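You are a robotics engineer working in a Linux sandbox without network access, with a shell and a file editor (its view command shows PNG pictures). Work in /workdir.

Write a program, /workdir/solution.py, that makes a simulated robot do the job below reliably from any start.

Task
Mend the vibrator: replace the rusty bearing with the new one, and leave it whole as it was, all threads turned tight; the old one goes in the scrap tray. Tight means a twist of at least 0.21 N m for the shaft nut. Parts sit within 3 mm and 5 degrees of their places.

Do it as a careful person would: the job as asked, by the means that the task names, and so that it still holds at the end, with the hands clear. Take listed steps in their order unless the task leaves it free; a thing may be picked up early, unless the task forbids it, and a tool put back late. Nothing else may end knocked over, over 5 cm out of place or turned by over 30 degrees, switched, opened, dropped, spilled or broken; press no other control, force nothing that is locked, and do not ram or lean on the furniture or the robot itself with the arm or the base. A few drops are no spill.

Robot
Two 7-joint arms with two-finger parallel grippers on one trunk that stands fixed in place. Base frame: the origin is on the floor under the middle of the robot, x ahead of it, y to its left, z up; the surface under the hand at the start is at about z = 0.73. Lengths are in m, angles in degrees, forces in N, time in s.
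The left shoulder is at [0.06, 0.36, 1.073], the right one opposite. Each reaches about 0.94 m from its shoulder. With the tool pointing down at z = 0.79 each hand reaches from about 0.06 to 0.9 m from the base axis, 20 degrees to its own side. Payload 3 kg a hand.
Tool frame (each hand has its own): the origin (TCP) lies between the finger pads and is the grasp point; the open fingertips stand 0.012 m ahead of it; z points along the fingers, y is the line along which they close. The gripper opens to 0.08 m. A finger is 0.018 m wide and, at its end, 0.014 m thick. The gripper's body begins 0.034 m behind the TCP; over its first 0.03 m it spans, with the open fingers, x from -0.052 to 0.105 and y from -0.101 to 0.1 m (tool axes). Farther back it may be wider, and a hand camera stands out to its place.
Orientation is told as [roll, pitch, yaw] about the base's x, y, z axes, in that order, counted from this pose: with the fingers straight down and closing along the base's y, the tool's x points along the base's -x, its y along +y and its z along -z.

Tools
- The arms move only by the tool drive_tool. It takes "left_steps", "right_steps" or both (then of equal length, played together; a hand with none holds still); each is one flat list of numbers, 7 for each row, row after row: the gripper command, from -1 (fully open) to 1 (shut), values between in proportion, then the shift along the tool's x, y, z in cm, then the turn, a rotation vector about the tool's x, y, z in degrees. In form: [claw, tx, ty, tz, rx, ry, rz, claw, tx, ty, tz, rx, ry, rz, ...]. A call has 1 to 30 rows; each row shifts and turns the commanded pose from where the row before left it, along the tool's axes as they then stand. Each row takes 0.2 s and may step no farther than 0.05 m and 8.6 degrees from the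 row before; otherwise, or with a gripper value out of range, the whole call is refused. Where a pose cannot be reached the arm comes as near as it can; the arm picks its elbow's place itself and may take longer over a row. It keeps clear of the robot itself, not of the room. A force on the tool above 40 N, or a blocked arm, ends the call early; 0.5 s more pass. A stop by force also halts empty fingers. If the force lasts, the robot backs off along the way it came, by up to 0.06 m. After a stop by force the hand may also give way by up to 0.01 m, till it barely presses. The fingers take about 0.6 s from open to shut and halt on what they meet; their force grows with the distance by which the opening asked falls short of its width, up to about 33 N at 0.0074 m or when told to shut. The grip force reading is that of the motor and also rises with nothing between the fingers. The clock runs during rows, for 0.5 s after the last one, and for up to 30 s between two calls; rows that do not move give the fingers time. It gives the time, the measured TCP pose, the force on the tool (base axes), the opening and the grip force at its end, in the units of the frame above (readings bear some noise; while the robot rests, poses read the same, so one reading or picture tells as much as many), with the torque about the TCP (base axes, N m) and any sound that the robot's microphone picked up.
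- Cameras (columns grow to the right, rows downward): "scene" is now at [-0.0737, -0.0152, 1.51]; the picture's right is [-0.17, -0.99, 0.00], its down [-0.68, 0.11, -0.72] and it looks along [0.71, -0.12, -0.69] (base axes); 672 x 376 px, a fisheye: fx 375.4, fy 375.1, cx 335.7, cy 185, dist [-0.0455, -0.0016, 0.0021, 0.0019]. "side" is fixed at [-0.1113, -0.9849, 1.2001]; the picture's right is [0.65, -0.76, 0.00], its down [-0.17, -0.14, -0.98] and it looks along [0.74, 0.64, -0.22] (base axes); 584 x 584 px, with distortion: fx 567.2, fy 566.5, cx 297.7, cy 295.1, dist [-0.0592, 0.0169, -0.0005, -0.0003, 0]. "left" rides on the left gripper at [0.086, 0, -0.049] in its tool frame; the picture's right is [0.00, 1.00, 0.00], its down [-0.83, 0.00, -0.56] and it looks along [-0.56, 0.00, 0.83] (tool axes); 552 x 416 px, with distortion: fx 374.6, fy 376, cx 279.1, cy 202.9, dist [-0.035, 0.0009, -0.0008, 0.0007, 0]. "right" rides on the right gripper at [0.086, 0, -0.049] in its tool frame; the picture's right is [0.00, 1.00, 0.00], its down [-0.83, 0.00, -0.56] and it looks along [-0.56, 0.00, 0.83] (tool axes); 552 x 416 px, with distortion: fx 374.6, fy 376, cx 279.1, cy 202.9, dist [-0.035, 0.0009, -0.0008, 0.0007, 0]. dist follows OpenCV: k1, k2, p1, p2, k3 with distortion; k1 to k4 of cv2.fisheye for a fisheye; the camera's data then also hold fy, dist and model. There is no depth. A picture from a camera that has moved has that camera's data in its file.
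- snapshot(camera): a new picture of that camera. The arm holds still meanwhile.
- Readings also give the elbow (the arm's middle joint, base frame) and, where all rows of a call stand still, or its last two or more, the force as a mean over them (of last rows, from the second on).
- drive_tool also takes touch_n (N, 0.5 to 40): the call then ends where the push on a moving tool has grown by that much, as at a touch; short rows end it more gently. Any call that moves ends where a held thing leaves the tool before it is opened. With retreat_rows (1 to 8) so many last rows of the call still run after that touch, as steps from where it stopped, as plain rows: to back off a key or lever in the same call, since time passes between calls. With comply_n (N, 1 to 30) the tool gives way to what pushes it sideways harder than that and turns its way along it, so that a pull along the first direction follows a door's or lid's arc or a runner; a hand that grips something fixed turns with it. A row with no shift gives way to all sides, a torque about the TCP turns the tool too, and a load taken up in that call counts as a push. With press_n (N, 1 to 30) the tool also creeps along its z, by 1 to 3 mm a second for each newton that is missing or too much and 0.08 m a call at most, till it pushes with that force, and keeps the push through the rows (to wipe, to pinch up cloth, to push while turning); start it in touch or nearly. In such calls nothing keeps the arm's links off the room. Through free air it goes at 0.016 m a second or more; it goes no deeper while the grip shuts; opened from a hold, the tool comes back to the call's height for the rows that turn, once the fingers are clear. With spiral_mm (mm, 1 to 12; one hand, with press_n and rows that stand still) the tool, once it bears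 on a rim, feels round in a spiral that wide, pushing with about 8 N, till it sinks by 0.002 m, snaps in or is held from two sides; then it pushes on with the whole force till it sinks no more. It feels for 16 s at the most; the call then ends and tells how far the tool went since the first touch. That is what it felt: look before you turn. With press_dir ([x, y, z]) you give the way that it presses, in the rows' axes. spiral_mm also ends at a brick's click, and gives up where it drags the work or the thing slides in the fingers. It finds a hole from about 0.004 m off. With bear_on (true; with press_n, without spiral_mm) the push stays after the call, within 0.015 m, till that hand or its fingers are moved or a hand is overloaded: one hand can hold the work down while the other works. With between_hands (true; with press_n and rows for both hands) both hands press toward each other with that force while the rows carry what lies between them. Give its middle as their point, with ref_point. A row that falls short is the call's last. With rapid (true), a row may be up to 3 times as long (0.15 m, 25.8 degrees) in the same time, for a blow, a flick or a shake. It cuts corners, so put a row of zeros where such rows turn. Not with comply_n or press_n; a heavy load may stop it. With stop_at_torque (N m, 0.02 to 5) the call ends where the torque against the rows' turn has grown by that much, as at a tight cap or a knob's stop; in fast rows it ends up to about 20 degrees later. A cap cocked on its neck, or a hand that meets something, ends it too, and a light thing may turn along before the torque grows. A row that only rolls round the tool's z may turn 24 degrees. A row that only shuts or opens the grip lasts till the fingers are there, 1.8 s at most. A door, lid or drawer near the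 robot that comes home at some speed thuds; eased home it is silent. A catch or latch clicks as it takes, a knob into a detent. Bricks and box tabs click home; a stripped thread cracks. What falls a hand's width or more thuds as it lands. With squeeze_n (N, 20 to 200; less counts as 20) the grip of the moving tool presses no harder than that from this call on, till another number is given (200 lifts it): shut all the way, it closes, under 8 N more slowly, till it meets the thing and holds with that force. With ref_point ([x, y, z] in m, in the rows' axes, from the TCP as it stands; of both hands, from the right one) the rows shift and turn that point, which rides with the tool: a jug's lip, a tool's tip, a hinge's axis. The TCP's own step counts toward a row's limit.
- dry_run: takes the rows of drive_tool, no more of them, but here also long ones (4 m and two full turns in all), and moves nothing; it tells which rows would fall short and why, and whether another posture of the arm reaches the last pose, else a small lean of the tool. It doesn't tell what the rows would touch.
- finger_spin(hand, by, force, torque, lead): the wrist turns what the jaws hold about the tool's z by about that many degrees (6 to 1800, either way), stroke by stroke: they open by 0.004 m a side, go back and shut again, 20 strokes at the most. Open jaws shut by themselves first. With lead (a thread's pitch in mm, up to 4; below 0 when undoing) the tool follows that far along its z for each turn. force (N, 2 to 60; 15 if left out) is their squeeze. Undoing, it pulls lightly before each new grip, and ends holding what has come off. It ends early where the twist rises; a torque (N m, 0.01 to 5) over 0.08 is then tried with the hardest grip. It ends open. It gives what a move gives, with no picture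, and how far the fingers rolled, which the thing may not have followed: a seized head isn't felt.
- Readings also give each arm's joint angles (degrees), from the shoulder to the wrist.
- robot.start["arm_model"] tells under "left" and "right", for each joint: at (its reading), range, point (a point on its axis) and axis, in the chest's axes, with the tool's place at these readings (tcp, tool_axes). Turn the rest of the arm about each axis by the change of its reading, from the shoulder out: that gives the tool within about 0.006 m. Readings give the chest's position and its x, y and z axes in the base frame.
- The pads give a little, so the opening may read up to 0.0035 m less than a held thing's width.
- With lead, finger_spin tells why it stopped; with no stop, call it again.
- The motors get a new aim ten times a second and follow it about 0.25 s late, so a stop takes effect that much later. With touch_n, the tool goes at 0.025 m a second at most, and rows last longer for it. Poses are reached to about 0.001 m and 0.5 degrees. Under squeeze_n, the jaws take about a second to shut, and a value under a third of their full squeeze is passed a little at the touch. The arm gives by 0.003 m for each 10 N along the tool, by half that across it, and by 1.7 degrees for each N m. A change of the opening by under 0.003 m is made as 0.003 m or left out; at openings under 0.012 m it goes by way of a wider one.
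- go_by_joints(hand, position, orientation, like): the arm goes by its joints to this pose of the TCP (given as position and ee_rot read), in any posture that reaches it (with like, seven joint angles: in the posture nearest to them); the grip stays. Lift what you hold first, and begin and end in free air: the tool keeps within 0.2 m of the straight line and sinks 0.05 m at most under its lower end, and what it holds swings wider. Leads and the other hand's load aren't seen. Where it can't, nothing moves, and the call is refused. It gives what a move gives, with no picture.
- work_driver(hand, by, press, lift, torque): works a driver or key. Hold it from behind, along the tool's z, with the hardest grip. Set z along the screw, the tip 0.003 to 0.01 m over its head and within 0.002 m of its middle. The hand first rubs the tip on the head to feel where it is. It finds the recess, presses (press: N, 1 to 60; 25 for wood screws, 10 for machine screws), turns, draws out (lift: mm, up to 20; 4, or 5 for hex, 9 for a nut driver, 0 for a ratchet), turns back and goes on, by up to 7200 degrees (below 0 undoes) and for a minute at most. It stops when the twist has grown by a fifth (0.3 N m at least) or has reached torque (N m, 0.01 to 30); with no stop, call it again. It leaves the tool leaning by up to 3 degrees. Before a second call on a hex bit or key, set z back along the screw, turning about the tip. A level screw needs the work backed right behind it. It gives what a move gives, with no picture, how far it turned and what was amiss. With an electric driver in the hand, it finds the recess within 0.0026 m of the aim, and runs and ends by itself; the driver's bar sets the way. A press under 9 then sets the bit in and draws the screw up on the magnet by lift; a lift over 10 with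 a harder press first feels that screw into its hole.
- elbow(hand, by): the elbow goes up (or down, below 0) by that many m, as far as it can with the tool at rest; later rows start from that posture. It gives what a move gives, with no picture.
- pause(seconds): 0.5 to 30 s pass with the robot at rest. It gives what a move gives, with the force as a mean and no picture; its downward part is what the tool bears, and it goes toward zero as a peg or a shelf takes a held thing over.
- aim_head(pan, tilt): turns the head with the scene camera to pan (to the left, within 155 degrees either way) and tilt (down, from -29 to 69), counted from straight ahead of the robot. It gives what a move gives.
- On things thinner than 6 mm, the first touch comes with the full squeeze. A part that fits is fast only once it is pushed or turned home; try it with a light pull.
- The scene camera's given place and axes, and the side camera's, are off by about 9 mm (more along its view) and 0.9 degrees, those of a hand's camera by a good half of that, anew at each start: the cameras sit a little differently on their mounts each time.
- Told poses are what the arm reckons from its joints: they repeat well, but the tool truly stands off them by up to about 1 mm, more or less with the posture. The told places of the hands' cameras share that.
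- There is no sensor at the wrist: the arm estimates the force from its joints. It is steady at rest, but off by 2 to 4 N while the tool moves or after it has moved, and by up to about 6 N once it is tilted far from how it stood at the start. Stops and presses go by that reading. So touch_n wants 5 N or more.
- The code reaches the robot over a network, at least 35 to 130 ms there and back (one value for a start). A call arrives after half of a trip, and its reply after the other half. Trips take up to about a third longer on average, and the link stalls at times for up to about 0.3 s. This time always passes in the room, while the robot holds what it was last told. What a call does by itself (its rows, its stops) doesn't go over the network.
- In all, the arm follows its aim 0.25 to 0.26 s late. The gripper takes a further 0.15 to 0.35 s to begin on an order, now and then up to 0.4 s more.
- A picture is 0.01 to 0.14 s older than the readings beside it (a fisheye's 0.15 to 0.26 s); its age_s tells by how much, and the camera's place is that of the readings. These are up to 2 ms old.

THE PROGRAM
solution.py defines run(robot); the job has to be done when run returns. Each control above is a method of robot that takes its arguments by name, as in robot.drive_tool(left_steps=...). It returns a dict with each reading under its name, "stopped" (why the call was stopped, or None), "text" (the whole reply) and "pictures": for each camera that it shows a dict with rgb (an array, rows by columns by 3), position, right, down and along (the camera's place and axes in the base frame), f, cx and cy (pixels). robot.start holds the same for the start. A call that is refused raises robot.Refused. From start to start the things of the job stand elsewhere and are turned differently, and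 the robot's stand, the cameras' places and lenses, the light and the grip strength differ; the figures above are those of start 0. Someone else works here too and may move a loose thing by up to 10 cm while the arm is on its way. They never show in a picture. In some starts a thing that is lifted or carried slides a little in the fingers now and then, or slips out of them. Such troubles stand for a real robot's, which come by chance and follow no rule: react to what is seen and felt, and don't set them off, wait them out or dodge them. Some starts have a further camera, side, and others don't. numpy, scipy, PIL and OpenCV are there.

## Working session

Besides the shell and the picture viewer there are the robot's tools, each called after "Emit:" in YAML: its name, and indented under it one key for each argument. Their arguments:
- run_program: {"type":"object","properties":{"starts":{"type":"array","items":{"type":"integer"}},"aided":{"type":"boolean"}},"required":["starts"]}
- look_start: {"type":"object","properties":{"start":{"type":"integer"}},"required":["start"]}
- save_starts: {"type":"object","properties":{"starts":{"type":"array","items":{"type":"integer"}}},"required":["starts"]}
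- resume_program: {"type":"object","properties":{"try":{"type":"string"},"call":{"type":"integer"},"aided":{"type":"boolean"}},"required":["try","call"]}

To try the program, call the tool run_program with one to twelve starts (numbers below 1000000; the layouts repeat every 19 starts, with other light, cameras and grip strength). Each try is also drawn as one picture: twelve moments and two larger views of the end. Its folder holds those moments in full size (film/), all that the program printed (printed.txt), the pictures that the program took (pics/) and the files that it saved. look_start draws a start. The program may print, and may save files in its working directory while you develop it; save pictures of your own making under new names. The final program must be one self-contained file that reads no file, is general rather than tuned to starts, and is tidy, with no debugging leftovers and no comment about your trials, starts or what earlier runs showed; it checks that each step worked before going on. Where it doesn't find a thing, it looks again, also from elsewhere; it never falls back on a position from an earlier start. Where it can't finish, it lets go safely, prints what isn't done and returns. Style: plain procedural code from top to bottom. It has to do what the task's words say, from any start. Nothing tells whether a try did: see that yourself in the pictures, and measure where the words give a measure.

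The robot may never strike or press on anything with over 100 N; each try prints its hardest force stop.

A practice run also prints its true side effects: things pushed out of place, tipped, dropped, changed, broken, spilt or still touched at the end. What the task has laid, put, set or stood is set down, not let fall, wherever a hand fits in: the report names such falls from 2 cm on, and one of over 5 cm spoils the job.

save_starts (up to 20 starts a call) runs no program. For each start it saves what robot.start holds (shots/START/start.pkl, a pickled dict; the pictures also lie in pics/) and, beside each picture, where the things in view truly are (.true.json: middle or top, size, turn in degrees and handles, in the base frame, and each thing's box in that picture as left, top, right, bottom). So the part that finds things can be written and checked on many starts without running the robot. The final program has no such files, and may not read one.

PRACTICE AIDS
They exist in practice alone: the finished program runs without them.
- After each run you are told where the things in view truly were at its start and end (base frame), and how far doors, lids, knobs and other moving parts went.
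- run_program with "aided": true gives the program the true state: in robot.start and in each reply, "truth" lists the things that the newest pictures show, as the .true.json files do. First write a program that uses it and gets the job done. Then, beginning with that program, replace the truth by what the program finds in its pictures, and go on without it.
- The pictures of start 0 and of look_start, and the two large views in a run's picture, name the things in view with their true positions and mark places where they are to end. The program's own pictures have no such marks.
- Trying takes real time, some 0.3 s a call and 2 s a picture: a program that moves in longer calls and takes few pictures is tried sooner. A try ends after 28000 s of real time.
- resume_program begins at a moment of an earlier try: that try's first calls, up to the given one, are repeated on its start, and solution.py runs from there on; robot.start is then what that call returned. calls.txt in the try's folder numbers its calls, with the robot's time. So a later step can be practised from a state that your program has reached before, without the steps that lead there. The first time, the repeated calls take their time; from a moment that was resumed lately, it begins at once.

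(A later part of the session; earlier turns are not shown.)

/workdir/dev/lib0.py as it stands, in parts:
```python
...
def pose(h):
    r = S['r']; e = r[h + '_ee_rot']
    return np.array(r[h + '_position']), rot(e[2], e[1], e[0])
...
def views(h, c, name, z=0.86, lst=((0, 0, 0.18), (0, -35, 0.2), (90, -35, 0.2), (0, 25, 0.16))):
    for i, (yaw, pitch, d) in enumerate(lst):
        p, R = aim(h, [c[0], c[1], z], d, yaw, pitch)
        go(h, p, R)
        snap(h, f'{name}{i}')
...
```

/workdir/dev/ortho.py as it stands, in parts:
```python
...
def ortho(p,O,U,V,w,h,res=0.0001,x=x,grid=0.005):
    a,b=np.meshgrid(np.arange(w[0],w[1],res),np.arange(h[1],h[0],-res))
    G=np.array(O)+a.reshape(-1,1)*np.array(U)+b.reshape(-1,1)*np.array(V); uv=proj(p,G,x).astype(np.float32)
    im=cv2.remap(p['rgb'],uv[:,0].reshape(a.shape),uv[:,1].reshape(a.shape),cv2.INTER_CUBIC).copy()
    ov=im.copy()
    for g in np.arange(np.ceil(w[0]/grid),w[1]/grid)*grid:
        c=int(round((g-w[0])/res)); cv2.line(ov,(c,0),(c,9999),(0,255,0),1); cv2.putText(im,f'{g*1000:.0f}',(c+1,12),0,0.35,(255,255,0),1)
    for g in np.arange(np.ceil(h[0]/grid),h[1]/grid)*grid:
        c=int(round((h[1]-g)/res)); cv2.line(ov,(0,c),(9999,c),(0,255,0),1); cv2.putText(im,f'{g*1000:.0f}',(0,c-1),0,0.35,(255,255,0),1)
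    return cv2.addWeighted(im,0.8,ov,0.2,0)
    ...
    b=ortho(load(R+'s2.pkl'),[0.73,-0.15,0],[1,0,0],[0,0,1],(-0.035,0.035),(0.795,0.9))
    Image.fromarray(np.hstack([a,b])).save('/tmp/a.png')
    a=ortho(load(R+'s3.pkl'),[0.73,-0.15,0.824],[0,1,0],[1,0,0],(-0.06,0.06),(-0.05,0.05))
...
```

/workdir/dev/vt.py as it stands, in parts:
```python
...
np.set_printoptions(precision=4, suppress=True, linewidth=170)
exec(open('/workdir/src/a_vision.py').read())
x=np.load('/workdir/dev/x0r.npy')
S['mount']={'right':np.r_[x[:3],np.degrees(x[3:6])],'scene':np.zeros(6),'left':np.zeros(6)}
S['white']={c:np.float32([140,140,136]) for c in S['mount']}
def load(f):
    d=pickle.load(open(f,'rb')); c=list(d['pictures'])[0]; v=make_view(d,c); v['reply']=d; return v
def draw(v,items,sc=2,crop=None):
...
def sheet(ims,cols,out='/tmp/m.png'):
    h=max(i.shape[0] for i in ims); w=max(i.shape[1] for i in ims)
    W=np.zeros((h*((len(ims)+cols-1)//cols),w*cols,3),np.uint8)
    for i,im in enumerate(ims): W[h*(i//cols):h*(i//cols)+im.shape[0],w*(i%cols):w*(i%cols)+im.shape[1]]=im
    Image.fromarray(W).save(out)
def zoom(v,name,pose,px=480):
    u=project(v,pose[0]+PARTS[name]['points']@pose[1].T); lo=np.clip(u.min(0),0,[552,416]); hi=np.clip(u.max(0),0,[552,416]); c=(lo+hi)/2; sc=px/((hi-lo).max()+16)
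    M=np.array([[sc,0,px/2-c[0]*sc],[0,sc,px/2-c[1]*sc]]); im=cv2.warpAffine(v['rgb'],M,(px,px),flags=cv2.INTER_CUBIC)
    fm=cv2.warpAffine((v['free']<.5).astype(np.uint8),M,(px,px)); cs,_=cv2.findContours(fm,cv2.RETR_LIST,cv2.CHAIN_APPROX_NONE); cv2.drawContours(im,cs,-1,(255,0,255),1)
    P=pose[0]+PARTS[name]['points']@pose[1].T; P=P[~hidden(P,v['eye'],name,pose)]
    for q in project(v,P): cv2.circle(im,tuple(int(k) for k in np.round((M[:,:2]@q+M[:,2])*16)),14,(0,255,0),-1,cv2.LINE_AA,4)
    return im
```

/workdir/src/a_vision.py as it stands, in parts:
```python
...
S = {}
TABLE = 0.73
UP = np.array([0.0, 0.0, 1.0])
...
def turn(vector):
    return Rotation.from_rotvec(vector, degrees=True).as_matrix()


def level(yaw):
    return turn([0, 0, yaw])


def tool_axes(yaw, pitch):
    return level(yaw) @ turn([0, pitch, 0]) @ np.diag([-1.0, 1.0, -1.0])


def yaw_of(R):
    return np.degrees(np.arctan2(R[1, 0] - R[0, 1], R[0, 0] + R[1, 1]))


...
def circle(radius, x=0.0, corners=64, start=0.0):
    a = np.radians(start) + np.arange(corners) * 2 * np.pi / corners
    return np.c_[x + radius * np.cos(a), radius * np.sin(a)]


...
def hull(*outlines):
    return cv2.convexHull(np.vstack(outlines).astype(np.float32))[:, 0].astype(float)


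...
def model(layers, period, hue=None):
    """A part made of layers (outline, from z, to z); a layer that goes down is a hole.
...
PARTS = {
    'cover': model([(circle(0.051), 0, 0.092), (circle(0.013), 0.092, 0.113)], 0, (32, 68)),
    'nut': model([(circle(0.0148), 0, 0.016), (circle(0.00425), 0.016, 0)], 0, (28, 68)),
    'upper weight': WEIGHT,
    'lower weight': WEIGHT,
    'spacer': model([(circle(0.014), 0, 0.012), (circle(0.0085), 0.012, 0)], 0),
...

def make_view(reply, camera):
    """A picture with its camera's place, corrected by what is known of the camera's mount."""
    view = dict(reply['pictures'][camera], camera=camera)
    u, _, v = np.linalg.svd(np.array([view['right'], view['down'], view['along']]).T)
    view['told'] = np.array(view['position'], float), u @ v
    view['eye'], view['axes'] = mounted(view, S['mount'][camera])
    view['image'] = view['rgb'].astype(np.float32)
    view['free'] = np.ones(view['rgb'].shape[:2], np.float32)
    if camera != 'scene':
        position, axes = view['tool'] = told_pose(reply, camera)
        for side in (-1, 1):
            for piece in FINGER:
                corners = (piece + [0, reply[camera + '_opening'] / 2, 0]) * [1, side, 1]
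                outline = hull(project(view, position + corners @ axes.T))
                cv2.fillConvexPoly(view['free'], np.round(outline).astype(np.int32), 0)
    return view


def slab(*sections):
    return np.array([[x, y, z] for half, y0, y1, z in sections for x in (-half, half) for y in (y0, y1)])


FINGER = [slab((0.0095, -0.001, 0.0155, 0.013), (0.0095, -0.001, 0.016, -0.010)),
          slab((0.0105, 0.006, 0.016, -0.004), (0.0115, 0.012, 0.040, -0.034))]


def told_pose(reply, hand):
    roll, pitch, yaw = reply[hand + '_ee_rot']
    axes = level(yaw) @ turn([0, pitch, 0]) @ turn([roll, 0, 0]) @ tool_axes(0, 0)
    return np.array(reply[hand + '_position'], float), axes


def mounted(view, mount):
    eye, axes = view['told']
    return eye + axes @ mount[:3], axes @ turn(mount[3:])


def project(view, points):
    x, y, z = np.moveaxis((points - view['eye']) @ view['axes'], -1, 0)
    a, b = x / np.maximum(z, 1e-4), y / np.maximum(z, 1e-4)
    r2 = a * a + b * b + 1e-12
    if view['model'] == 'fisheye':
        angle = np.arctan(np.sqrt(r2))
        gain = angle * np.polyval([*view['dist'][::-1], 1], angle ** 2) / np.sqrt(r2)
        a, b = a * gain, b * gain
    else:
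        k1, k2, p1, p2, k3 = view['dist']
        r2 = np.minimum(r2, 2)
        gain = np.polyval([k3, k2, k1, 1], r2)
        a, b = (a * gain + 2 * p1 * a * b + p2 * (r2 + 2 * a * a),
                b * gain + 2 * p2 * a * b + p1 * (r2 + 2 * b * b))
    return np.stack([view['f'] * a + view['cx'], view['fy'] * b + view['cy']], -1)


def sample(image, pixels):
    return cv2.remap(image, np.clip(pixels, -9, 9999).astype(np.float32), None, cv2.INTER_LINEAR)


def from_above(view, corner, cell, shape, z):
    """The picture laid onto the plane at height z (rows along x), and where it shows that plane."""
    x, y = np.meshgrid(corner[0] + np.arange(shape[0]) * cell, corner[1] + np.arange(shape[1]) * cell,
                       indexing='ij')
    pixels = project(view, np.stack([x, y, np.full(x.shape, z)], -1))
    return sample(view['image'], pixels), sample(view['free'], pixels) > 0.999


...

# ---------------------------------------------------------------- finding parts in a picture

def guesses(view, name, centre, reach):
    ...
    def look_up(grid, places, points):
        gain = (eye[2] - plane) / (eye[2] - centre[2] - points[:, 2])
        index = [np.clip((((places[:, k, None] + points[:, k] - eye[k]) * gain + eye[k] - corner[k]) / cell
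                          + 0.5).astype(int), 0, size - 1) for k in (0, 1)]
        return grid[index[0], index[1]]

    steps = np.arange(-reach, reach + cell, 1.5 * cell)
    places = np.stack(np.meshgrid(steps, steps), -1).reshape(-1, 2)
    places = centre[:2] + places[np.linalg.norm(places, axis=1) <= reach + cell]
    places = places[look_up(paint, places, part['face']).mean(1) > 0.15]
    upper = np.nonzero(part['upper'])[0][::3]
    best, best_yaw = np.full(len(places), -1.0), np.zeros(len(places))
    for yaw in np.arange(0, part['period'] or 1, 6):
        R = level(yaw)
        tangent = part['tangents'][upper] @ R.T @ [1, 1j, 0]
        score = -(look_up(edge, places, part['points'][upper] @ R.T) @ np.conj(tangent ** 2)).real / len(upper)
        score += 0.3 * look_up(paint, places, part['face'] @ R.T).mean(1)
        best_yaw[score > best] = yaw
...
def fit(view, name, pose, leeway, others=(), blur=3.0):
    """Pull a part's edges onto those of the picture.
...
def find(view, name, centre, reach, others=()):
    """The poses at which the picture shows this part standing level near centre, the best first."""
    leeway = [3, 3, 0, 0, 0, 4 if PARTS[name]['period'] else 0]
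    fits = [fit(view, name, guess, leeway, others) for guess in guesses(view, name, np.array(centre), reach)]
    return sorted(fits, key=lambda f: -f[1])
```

View /tmp/m.png

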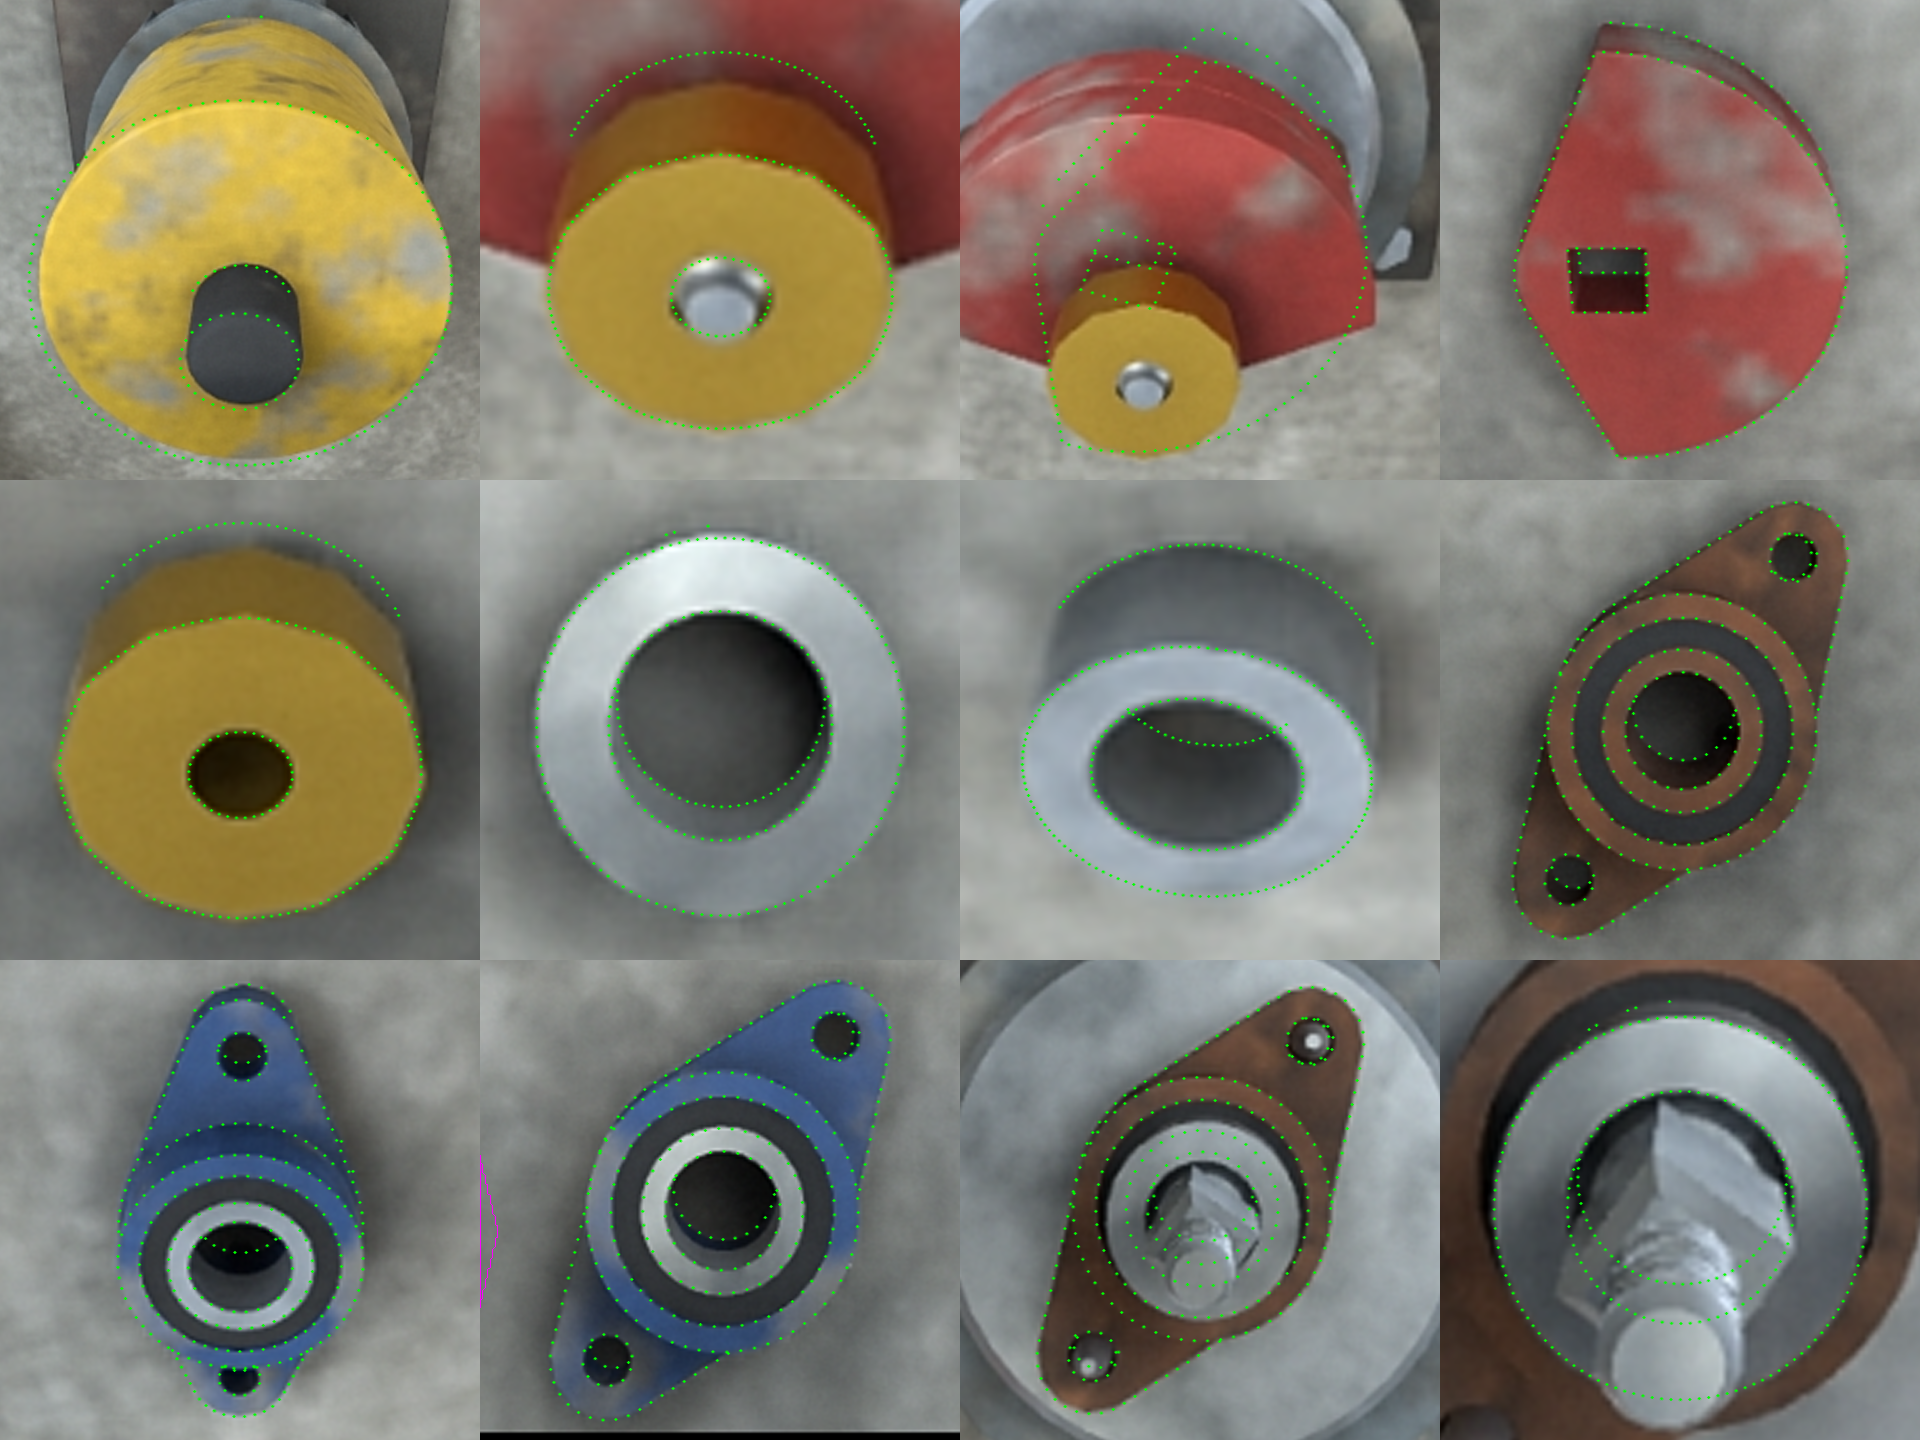

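```bash
cd /workdir/src; python - <<'E'
s=open('a_vision.py').read()
a=s.index('def make_view'); b=s.index('def project')
s=s[:a]+'''def slab(*sections):
    return np.array([[x, y, z] for half, y0, y1, z in sections for x in (-half, half) for y in (y0, y1)])


FINGER = [slab((0.0095, -0.001, 0.0155, 0.013), (0.0095, -0.001, 0.016, -0.010)),
          slab((0.0105, 0.006, 0.016, -0.004), (0.0115, 0.012, 0.040, -0.034))]


def told_pose(reading, hand):
    roll, pitch, yaw = reading[hand + '_ee_rot']
    axes = level(yaw) @ turn([0, pitch, 0]) @ turn([roll, 0, 0]) @ tool_axes(0, 0)
    return np.array(reading[hand + '_position'], float), axes


def compose(a, b):
    return a[0] + a[1] @ b[0], a[1] @ b[1]


def inverse(pose):
    return -pose[1].T @ pose[0], pose[1].T


def make_view(picture, camera, reading):
    """A picture with its camera's place; that of a hand's camera follows from the tool and the mount."""
    view = dict(picture, camera=camera, image=picture['rgb'].astype(np.float32))
    view['free'] = np.ones(view['image'].shape[:2], np.float32)
    u, _, v = np.linalg.svd(np.array([view['right'], view['down'], view['along']]).T)
    view['eye'], view['axes'] = np.array(view['position'], float), u @ v
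    if camera != 'scene':
        position, axes = view['tool'] = told_pose(reading, camera)
        mount = S['mount'].setdefault(camera, compose(inverse(view['tool']), (view['eye'], view['axes'])))
        view['eye'], view['axes'] = compose(view['tool'], mount)
        for side in (-1, 1):
            for piece in FINGER:
                corners = (piece + [0, reading[camera + '_opening'] / 2, 0]) * [1, side, 1]
                outline = hull(project(view, position + corners @ axes.T))
                cv2.fillConvexPoly(view['free'], np.round(outline).astype(np.int32), 0)
    return view


'''+s[b:]
s=s.replace('''# ---------------------------------------------------------------- finding parts in a picture
''','''def table_matches(views, centre):
    """Pairs of rays, each in its camera's axes, that two views cast onto the same spot of the table."""
    cell, size, half, slack = 0.0008, 420, 22, 36
    corner = centre[:2] - cell * size / 2
    maps = []
    for view in views:
        image, seen = from_above(view, corner, cell, (size, size), TABLE)
        grey = np.log(image.mean(2) + 5)
        grain = (cv2.GaussianBlur(grey, (0, 0), 1.2) - cv2.GaussianBlur(grey, (0, 0), 6))
        seen = cv2.erode(seen.astype(np.uint8), np.ones((15, 15)))
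        maps.append((np.clip(grain, -0.12, 0.12) * seen, cv2.erode(seen, np.ones((2 * half, 2 * half)))))
    pairs = []
    grid = range(half + slack, size - half - slack, 30)
    for i, j in zip(*np.triu_indices(len(views), 1)):
        for r, c in ((r, c) for r in grid for c in grid if maps[i][1][r, c] and maps[j][1][r, c]):
            wide = half + slack
            alike = cv2.matchTemplate(maps[j][0][r - wide:r + wide + 1, c - wide:c + wide + 1],
                                      maps[i][0][r - half:r + half + 1, c - half:c + half + 1],
                                      cv2.TM_CCOEFF_NORMED)
            a, b = np.unravel_index(alike.argmax(), alike.shape)
            if alike[a, b] < 0.65 or min(a, b) == 0 or max(a, b) == 2 * slack:
                continue
            shift = [k - slack + (v[2] - v[0]) / (4 * v[1] - 2 * v[0] - 2 * v[2] + 1e-9)
                     for k, v in ((a, alike[a - 1:a + 2, b]), (b, alike[a, b - 1:b + 2]))]
            spots = [np.r_[corner + (np.array([r, c]) + s) * cell, TABLE] for s in (0, shift)]
            pairs.append([np.r_[k, (spot - views[k]['eye']) @ views[k]['axes']] for k, spot in zip((i, j), spots)])
    return np.array(pairs).reshape(-1, 2, 4)


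def fit_mount(hand, views, centre):
    """Set the camera's mount so that the table's grain agrees in all views; returns the misfit."""
    told = S['mount'][hand]
    places = np.array([view['tool'][0] for view in views])
    axes = np.array([view['tool'][1] for view in views])
    x = np.zeros(7)
    for _ in range(2):
        pairs = table_matches(views, centre)
        if len(pairs) < 60:
            return np.inf
        index = pairs[..., 0].astype(int)

        def mount(x):
            return compose(told, (x[:3] / 1000, turn(x[3:6])))

        def misfit(x):
            offset, turned = mount(x)
            eye = (places + axes @ offset)[index]
            ray = np.einsum('npab,npb->npa', (axes @ turned)[index], pairs[..., 1:])
            spot = eye + ray * (TABLE + x[6] / 1000 - eye[..., 2:]) / ray[..., 2:]
            return np.r_[(spot[:, 0] - spot[:, 1])[:, :2].ravel() * 1000, x / [5, 5, 8, 0.5, 0.5, 0.5, 0.3]]

        solved = least_squares(misfit, x, loss='cauchy', f_scale=0.6)
        x = solved.x
        for view in views:
            view['eye'], view['axes'] = compose(view['tool'], mount(x))
    S['mount'][hand] = mount(x)
    return float(np.median(np.abs(solved.fun))) / 1000


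# ---------------------------------------------------------------- finding parts in a picture
''')
s=s.replace("places = places[look_up(paint, places, part['face']).mean(1) > 0.15]","""around = np.vstack([part['face'][::4] @ level(yaw).T for yaw in range(0, 360, 90)])
    places = places[look_up(paint, places, around).mean(1) > 0.15]""")
s=s.replace("'nut': model([(circle(0.0148), 0, 0.016), (circle(0.00425), 0.016, 0)], 0, (28, 68)),","'nut': model([(circle(0.0148), 0.004, 0.016), (circle(0.00425), 0.016, 0.004)], 0, (28, 68)),")
open('a_vision.py','w').write(s)
s=open('/workdir/dev/vt.py').read()
s=s.replace("x=np.load('/workdir/dev/x0r.npy')\nS['mount']={'right':np.r_[x[:3],np.degrees(x[3:6])],'scene':np.zeros(6),'left':np.zeros(6)}\n","S['mount']={}\n").replace("for c in S['mount']}","for c in ('left','right','scene')}").replace("v=make_view(d,c)","v=make_view(d['pictures'][c],c,d)")
open('/workdir/dev/vt.py','w').write(s)
E
cat > /tmp/t2.py <<'E'
exec(open('/workdir/dev/vt.py').read())
R_='/workdir/runs/'
def showm():
    m=S['mount']['right']; print(m[0]*1000,Rotation.from_matrix(m[1]).as_euler('zyx',degrees=True))
for fs,c in ((['002_start0/'+n for n in 'a0 v0 v1 v2 v3 v4 v5'.split()],[.75,-.15]),(['005_start0/'+n for n in 'b0 b1 b3 b4 t6 u3'.split()]+['004_start0/p1','006_start0/a1','006_start0/w10'],[.5,-.08]),(['002_start0/'+n for n in 'a0 v0 v1 v2 v5'.split()]+['005_start0/'+n for n in 't0 t2 u4'.split()]+['006_start0/n2','004_start0/g2','004_start0/s3'],[.75,-.15])):
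    S['mount']={}
    V=[load(R_+f+'.pkl') for f in fs]; showm(); t=time.time()
    print(fit_mount('right',V,np.array(c)),len(table_matches(V,np.array(c))),time.time()-t); showm()
pickle.dump(S['mount'],open('/workdir/dev/m0.pkl','wb'))
E
python /tmp/t2.py
```

```text
[ 85.2861  -0.1    -49.2512] [ 89.9783 -34.2954  -0.1101]
0.00024735010795812196 199 0.748150110244751
[ 91.4697   1.7062 -58.3951] [ 89.2631 -34.4187  -0.4838]
[ 85.5296   0.5712 -49.1006] [ 90.0304 -34.2253  -0.0575]
0.00014884066730247447 275 0.5544440746307373
[ 92.1844   1.1877 -59.9802] [ 89.152  -34.5594  -0.6174]
[ 85.2861  -0.1    -49.2512] [ 89.9783 -34.2954  -0.1101]
0.000226351458386842 1031 1.4411344528198242
[ 91.8235   0.6154 -60.4439] [ 89.1747 -34.4127  -0.654 ]
```

```bash
cd /workdir; cat > /tmp/t3.py <<'E'
exec(open('/workdir/dev/vt.py').read())
R_='/workdir/runs/'
S['mount']=pickle.load(open('/workdir/dev/m0.pkl','rb'))
def ortho(v,O,U,V,w,h,res=0.0001,grid=0.005):
    a,b=np.meshgrid(np.arange(w[0],w[1],res),np.arange(h[1],h[0],-res))
    G=np.array(O)+a[...,None]*np.array(U)+b[...,None]*np.array(V); uv=project(v,G).astype(np.float32)
    im=cv2.remap(v['rgb'],uv,None,cv2.INTER_CUBIC).copy(); ov=im.copy()
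    for g in np.arange(np.ceil(w[0]/grid),w[1]/grid)*grid:
        c=int(round((g-w[0])/res)); cv2.line(ov,(c,0),(c,9999),(0,255,0),1); cv2.putText(im,f'{g*1000:.0f}',(c+1,12),0,0.35,(255,255,0),1)
    for g in np.arange(np.ceil(h[0]/grid),h[1]/grid)*grid:
        c=int(round((h[1]-g)/res)); cv2.line(ov,(0,c),(9999,c),(0,255,0),1); cv2.putText(im,f'{g*1000:.0f}',(0,c-1),0,0.35,(255,255,0),1)
    return cv2.addWeighted(im,0.8,ov,0.2,0)
def ring(fs,c,r,z,side=None):
    "fit a circle's radius and height at a known centre over several pictures"
    V=[load(R_+f+'.pkl') for f in fs]; best=[]
    a=np.radians(np.arange(0,360,3)); n=np.c_[np.cos(a),np.sin(a),0*a]
    for zz in z+np.arange(-30,31)*2e-4:
        for rr in r+np.arange(-25,26)*1e-4:
            s=0
            for v in V:
                P=np.r_[c,zz]+n*rr; u=project(v,P); t=project(v,P+np.cross(UP,n)*1e-4)-u; t/=np.linalg.norm(t,axis=1,keepdims=True); m=t[:,::-1]*[1,-1]
                e=np.linalg.norm(sample(v['image'],(u+m)[None])-sample(v['image'],(u-m)[None]),axis=2)[0]*(sample(cv2.erode(v['free'],np.ones((5,5))),u[None])[0]>.99)
                if side: e=e*((n@(v['eye']-P.mean(0)))>side)
                s+=np.sqrt(e).mean()
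            best.append((s,rr,zz))
    return np.round(max(best),4)
c=[.73,-.15]
print('cover top',ring(['002_start0/a0','002_start0/a1','002_start0/a2'],c,.05,.902))
print('cover foot',ring(['002_start0/a0','002_start0/a1','002_start0/a2'],c,.051,.81,.04))
print('knob top',ring(['002_start0/a0','002_start0/a1','002_start0/a2'],c,.012,.922))
print('knob foot',ring(['002_start0/a0','002_start0/a1','002_start0/a2'],c,.012,.903,.04))
vs=['002_start0/v%d'%i for i in range(6)]
print('nut top',ring(vs,c,.0148,.889)); print('nut foot',ring(vs,c,.0148,.877,.05))
print('flange',ring(vs+['005_start0/t0','005_start0/u4'],c,.057,.81)); print('spigot',ring(vs+['005_start0/t0','005_start0/u4'],c,.045,.817))
a=ortho(load(R_+'002_start0/v2.pkl'),[0.73,-0.15,0],[0,1,0],[0,0,1],(-0.04,0.04),(0.83,0.9))
Image.fromarray(a).save('/tmp/a.png')
E
time python /tmp/t3.py
```

```text
cover top [19.2456  0.0498  0.901 ]
cover foot [8.5623 0.0501 0.8118]
knob top [14.3337  0.0126  0.9226]
knob foot [11.9145  0.0128  0.9016]
nut top [48.0503  0.0147  0.8892]
nut foot [19.0007  0.0142  0.8778]
flange [45.2756  0.0569  0.8096]
spigot [52.2668  0.0465  0.814 ]
real	0m35.444s
user	0m35.155s
sys	0m0.145s
```

```bash
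cd /workdir; sed -i "s/(circle(0.051), 0, 0.092), (circle(0.013), 0.092, 0.113)/(circle(0.0502), 0, 0.0915), (circle(0.0128), 0.0915, 0.113)/; s/(circle(0.0148), 0.004, 0.016)/(circle(0.0147), 0.004, 0.016)/" src/a_vision.py; cat > /tmp/t4.py <<'E'
exec(open('/workdir/dev/vt.py').read())
R_='/workdir/runs/'
S['mount']=pickle.load(open('/workdir/dev/m0.pkl','rb'))
ims=[]
print('on shaft')
for f,name,z in [('002_start0/a0','cover',.81),('002_start0/a1','cover',.81)]+[('002_start0/v%d'%i,n,z) for i in range(6) for n,z in (('nut',.873),('upper weight',.861))]+[('004_start0/g0','upper weight',.861),('004_start0/g3','upper weight',.849),('005_start0/t0','old bearing',.817),('005_start0/t1','old bearing',.817),('005_start0/u0','old bearing',.817),('006_start0/a0','new bearing',.817),('006_start0/w05','upper weight',.849),('006_start0/w15','upper weight',.861)]:
    v=load(R_+f+'.pkl'); r=find(v,name,[.735,-.145,z],.015,[('shaft',(np.array([.73,-.15,.817]),np.eye(3)))] if name!='cover' else [])
    print(f,name,[((p[0]*1000).round(1).tolist(),round(float(yaw_of(p[1])),1),round(q,2)) for p,q in r][:2],[(t['centre'],t['yaw']) for t in v['reply']['truth'] if name.split()[-1] in t['name']])
print('in hand')
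for f,name,d,yaw in [('002_start0/a2','cover',[0,0,-.107],0),('002_start0/a3','cover',[0,0,-.107],0),('004_start0/g2','upper weight',[.012,0,-.0135],180),('004_start0/g4','upper weight',[.012,0,-.0135],180),('006_start0/w02','upper weight',[.012,0,-.0135],180),('006_start0/w12','upper weight',[.012,0,-.0135],180),('005_start0/t4','spacer',[0,0,-.016],0),('006_start0/a2','spacer',[0,0,-.017],0),('005_start0/u2','old bearing',[0,0,-.024],90),('005_start0/b6','new bearing',[0,0,-.025],90),('006_start0/n2','nut',[0,0,-.0145],0),('005_start0/b2','new bearing',[0,0,-.0155],161)]:
    v=load(R_+f+'.pkl'); 
    r=[fit(v,name,(v['tool'][0]+d,level(yaw)),lw) for lw in ([2,2,2,0,0,3],[2,2,2,3,3,3])]
    print(f,name,v['tool'][0],[(((p[0]+p[1][:,2]*PARTS[name]['height']/2)*1000).round(1).tolist(),Rotation.from_matrix(p[1]).as_euler('xyz',degrees=True).round(1).tolist(),round(q,2)) for p,q in r],[(t['centre'],t['yaw'],t['tilt']) for t in v['reply']['truth'] if name.split()[-1] in t['name'] and t['centre'][2]>v['tool'][0][2]-.06])
    ims.append(zoom(v,name,r[1][0]))
sheet(ims,4)
E
python /tmp/t4.py
```

```text
on shaft
002_start0/a0 cover [([729.9, -150.1, 810.0], 0.0, 0.67), ([746.0, -148.5, 810.0], 0.0, 0.14)] [([0.73, -0.15, 0.867], -90.0)]
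002_start0/a1 cover [([730.2, -150.5, 810.0], 0.0, 0.56), ([744.6, -147.5, 810.0], 0.0, 0.13)] [([0.73, -0.15, 0.867], -90.0)]
002_start0/v0 nut [([730.2, -150.0, 873.0], 0.0, 0.82), ([730.2, -150.0, 873.0], 0.0, 0.82)] [([0.73, -0.15, 0.881], -90.0)]
002_start0/v0 upper weight [([729.9, -150.0, 861.0], -180.0, 0.58), ([721.5, -145.4, 861.0], -77.2, 0.26)] [([0.718, -0.15, 0.855], -90.0), ([0.718, -0.15, 0.867], -90.0), ([0.5, -0.449, 0.786], -90.0)]
002_start0/v1 nut [([730.4, -149.3, 873.0], 0.0, 0.84), ([730.4, -149.3, 873.0], 0.0, 0.84)] [([0.73, -0.15, 0.881], -90.0)]
002_start0/v1 upper weight [([730.2, -149.6, 861.0], -179.9, 0.6), ([735.0, -161.3, 861.0], 153.1, 0.32)] [([0.718, -0.15, 0.855], -90.0), ([0.718, -0.15, 0.867], -90.0), ([0.5, -0.449, 0.786], -90.0)]
002_start0/v2 nut [([731.7, -150.0, 873.0], 0.0, 0.62), ([731.6, -150.0, 873.0], 0.0, 0.62)] [([0.73, -0.15, 0.881], -90.0)]
002_start0/v2 upper weight [([729.0, -150.2, 861.0], 179.8, 0.62), ([726.3, -142.0, 861.0], -125.9, 0.29)] [([0.718, -0.15, 0.855], -90.0), ([0.718, -0.15, 0.867], -90.0), ([0.5, -0.449, 0.786], -90.0)]
002_start0/v3 nut [([731.5, -149.1, 873.0], 0.0, 0.62), ([731.4, -149.2, 873.0], 0.0, 0.62)] [([0.73, -0.15, 0.881], -90.0)]
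002_start0/v3 upper weight [([729.9, -150.8, 861.0], 178.4, 0.62), ([729.7, -150.9, 861.0], 179.6, 0.62)] [([0.718, -0.15, 0.855], -90.0), ([0.718, -0.15, 0.867], -90.0), ([0.5, -0.449, 0.786], -90.0)]
002_start0/v4 nut [([730.9, -151.3, 873.0], 0.0, 0.76), ([731.0, -151.4, 873.0], 0.0, 0.76)] [([0.73, -0.15, 0.881], -90.0)]
002_start0/v4 upper weight [([729.1, -149.7, 861.0], -179.8, 0.67), ([728.9, -149.5, 861.0], 179.5, 0.66)] [([0.718, -0.15, 0.855], -90.0), ([0.718, -0.15, 0.867], -90.0), ([0.5, -0.449, 0.786], -90.0)]
002_start0/v5 nut [([730.4, -147.4, 873.0], 0.0, 0.79), ([730.4, -147.3, 873.0], 0.0, 0.79)] [([0.73, -0.15, 0.881], -90.0)]
002_start0/v5 upper weight [([730.3, -149.0, 861.0], 179.4, 0.52), ([739.2, -135.8, 861.0], 173.2, 0.25)] [([0.718, -0.15, 0.855], -90.0), ([0.718, -0.15, 0.867], -90.0), ([0.5, -0.449, 0.786], -90.0)]
004_start0/g0 upper weight [([730.4, -149.3, 861.0], -174.5, 0.66), ([742.5, -140.7, 861.0], 164.8, 0.16)] [([0.718, -0.15, 0.855], -90.0), ([0.718, -0.15, 0.867], -90.0), ([0.5, -0.449, 0.786], -90.0)]
004_start0/g3 upper weight [([730.4, -148.9, 849.0], -179.9, 0.72), ([733.6, -138.9, 849.0], -177.7, 0.23)] [([0.718, -0.15, 0.855], -90.0), ([0.501, -0.251, 0.736], -90.0), ([0.5, -0.449, 0.786], -90.0)]
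005_start0/t0 old bearing [([730.3, -149.3, 817.0], 90.1, 0.71), ([734.1, -140.9, 817.0], 89.8, 0.28)] [([0.436, -0.072, 0.74], -19.0), ([0.73, -0.15, 0.827], -90.0)]
005_start0/t1 old bearing [([730.2, -149.3, 817.0], 90.0, 0.7), ([736.9, -141.1, 817.0], 85.5, 0.2)] [([0.436, -0.072, 0.74], -19.0), ([0.73, -0.15, 0.827], -90.0)]
005_start0/u0 old bearing [([730.8, -149.0, 817.0], 90.0, 0.79), ([736.7, -159.6, 817.0], 92.6, 0.14)] [([0.436, -0.071, 0.74], -19.0), ([0.731, -0.15, 0.827], -90.0)]
006_start0/a0 new bearing [([730.4, -149.9, 817.0], 89.2, 0.86), ([735.0, -138.6, 817.0], 89.7, 0.25)] [([0.73, -0.151, 0.827], 89.0), ([0.601, -0.021, 0.74], -90.0)]
006_start0/w05 upper weight [([731.1, -149.5, 849.0], -178.4, 0.78), ([736.1, -157.5, 849.0], -174.8, 0.17)] [([0.719, -0.15, 0.855], -90.0), ([0.501, -0.251, 0.736], -90.0), ([0.5, -0.449, 0.786], -90.0)]
006_start0/w15 upper weight [([730.2, -149.1, 861.0], -178.7, 0.73), ([733.8, -159.3, 861.0], 179.1, 0.3)] [([0.719, -0.15, 0.855], -90.0), ([0.718, -0.15, 0.867], -90.0), ([0.5, -0.449, 0.786], -90.0)]
in hand
002_start0/a2 cover [ 0.7296 -0.1496  0.917 ] [([730.7, -150.1, 865.6], [0.0, 0.0, -0.7], 0.74), ([730.7, -150.1, 865.6], [0.1, -0.0, -0.8], 0.75)] [([0.73, -0.15, 0.867], -90.0, 0)]
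002_start0/a3 cover [ 0.7294 -0.1506  1.0504] [([730.6, -151.0, 998.9], [0.0, 0.0, 0.6], 0.62), ([729.9, -150.8, 999.0], [0.4, 0.8, -1.1], 0.74)] [([0.729, -0.151, 1.0], -90.0, 1)]
004_start0/g2 upper weight [ 0.7178 -0.149   0.9201] [([729.8, -148.1, 912.8], [0.0, 0.0, -179.6], 0.76), ([729.9, -148.5, 913.1], [0.4, -0.1, -179.0], 0.78)] [([0.718, -0.149, 0.913], -90.0, 0)]
004_start0/g4 upper weight [ 0.7159 -0.1493  0.919 ] [([728.0, -148.3, 911.9], [0.0, 0.0, -179.2], 0.76), ([728.0, -148.6, 912.2], [0.4, 0.1, -179.2], 0.78)] [([0.716, -0.15, 0.912], -90.0, 0)]
006_start0/w02 upper weight [ 0.7191 -0.1496  0.9109] [([731.2, -148.5, 903.4], [0.0, 0.0, -178.9], 0.78), ([731.2, -148.9, 903.6], [0.4, -0.3, -179.1], 0.79)] [([0.719, -0.15, 0.904], -90.0, 0)]
006_start0/w12 upper weight [ 0.7174 -0.1488  0.9097] [([729.5, -147.9, 901.8], [0.0, 0.0, -178.8], 0.75), ([729.5, -148.2, 902.0], [0.4, -0.3, -179.0], 0.76)] [([0.719, -0.15, 0.855], -90.0, 0), ([0.717, -0.149, 0.902], -90.0, 0)]
005_start0/t4 spacer [ 0.7299 -0.1496  0.9153] [([730.3, -149.1, 906.1], [0.0, 0.0, 0.2], 0.81), ([730.2, -149.1, 906.1], [-0.1, 0.1, 0.2], 0.81)] [([0.73, -0.15, 0.906], -90.0, 0)]
006_start0/a2 spacer [ 0.7304 -0.1502  0.9155] [([730.5, -149.4, 904.5], [0.0, 0.0, -0.0], 0.78), ([730.5, -149.4, 904.5], [0.0, -0.1, -0.0], 0.78)] [([0.73, -0.15, 0.904], -88.0, 0)]
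005_start0/u2 old bearing [ 0.7304 -0.1509  0.925 ] [([730.9, -150.7, 911.4], [0.0, 0.0, 90.0], 0.82), ([730.9, -150.7, 911.4], [0.3, -0.4, 90.0], 0.82)] [([0.731, -0.152, 0.911], -90.0, 0)]
005_start0/b6 new bearing [ 0.7292 -0.1493  0.9304] [([729.0, -148.1, 916.8], [0.0, 0.0, 89.5], 0.79), ([728.9, -148.0, 916.8], [0.5, -0.7, 89.5], 0.81)] [([0.729, -0.149, 0.916], 89.0, 1)]
006_start0/n2 nut [ 0.7298 -0.1497  0.9149] [([726.8, -149.1, 908.1], [0.0, 0.0, -0.1], 0.78), ([725.7, -149.1, 907.4], [0.1, 1.4, -0.1], 0.86)] [([0.729, -0.15, 0.908], 178.0, 0)]
005_start0/b2 new bearing [ 0.436  -0.0717  0.7451] [([436.3, -72.4, 740.2], [0.0, 0.0, 160.7], 0.68), ([436.5, -72.5, 740.1], [-0.0, 0.2, 160.7], 0.67)] [([0.436, -0.072, 0.74], -19.0, 0), ([0.601, -0.021, 0.74], -90.0, 0)]
```

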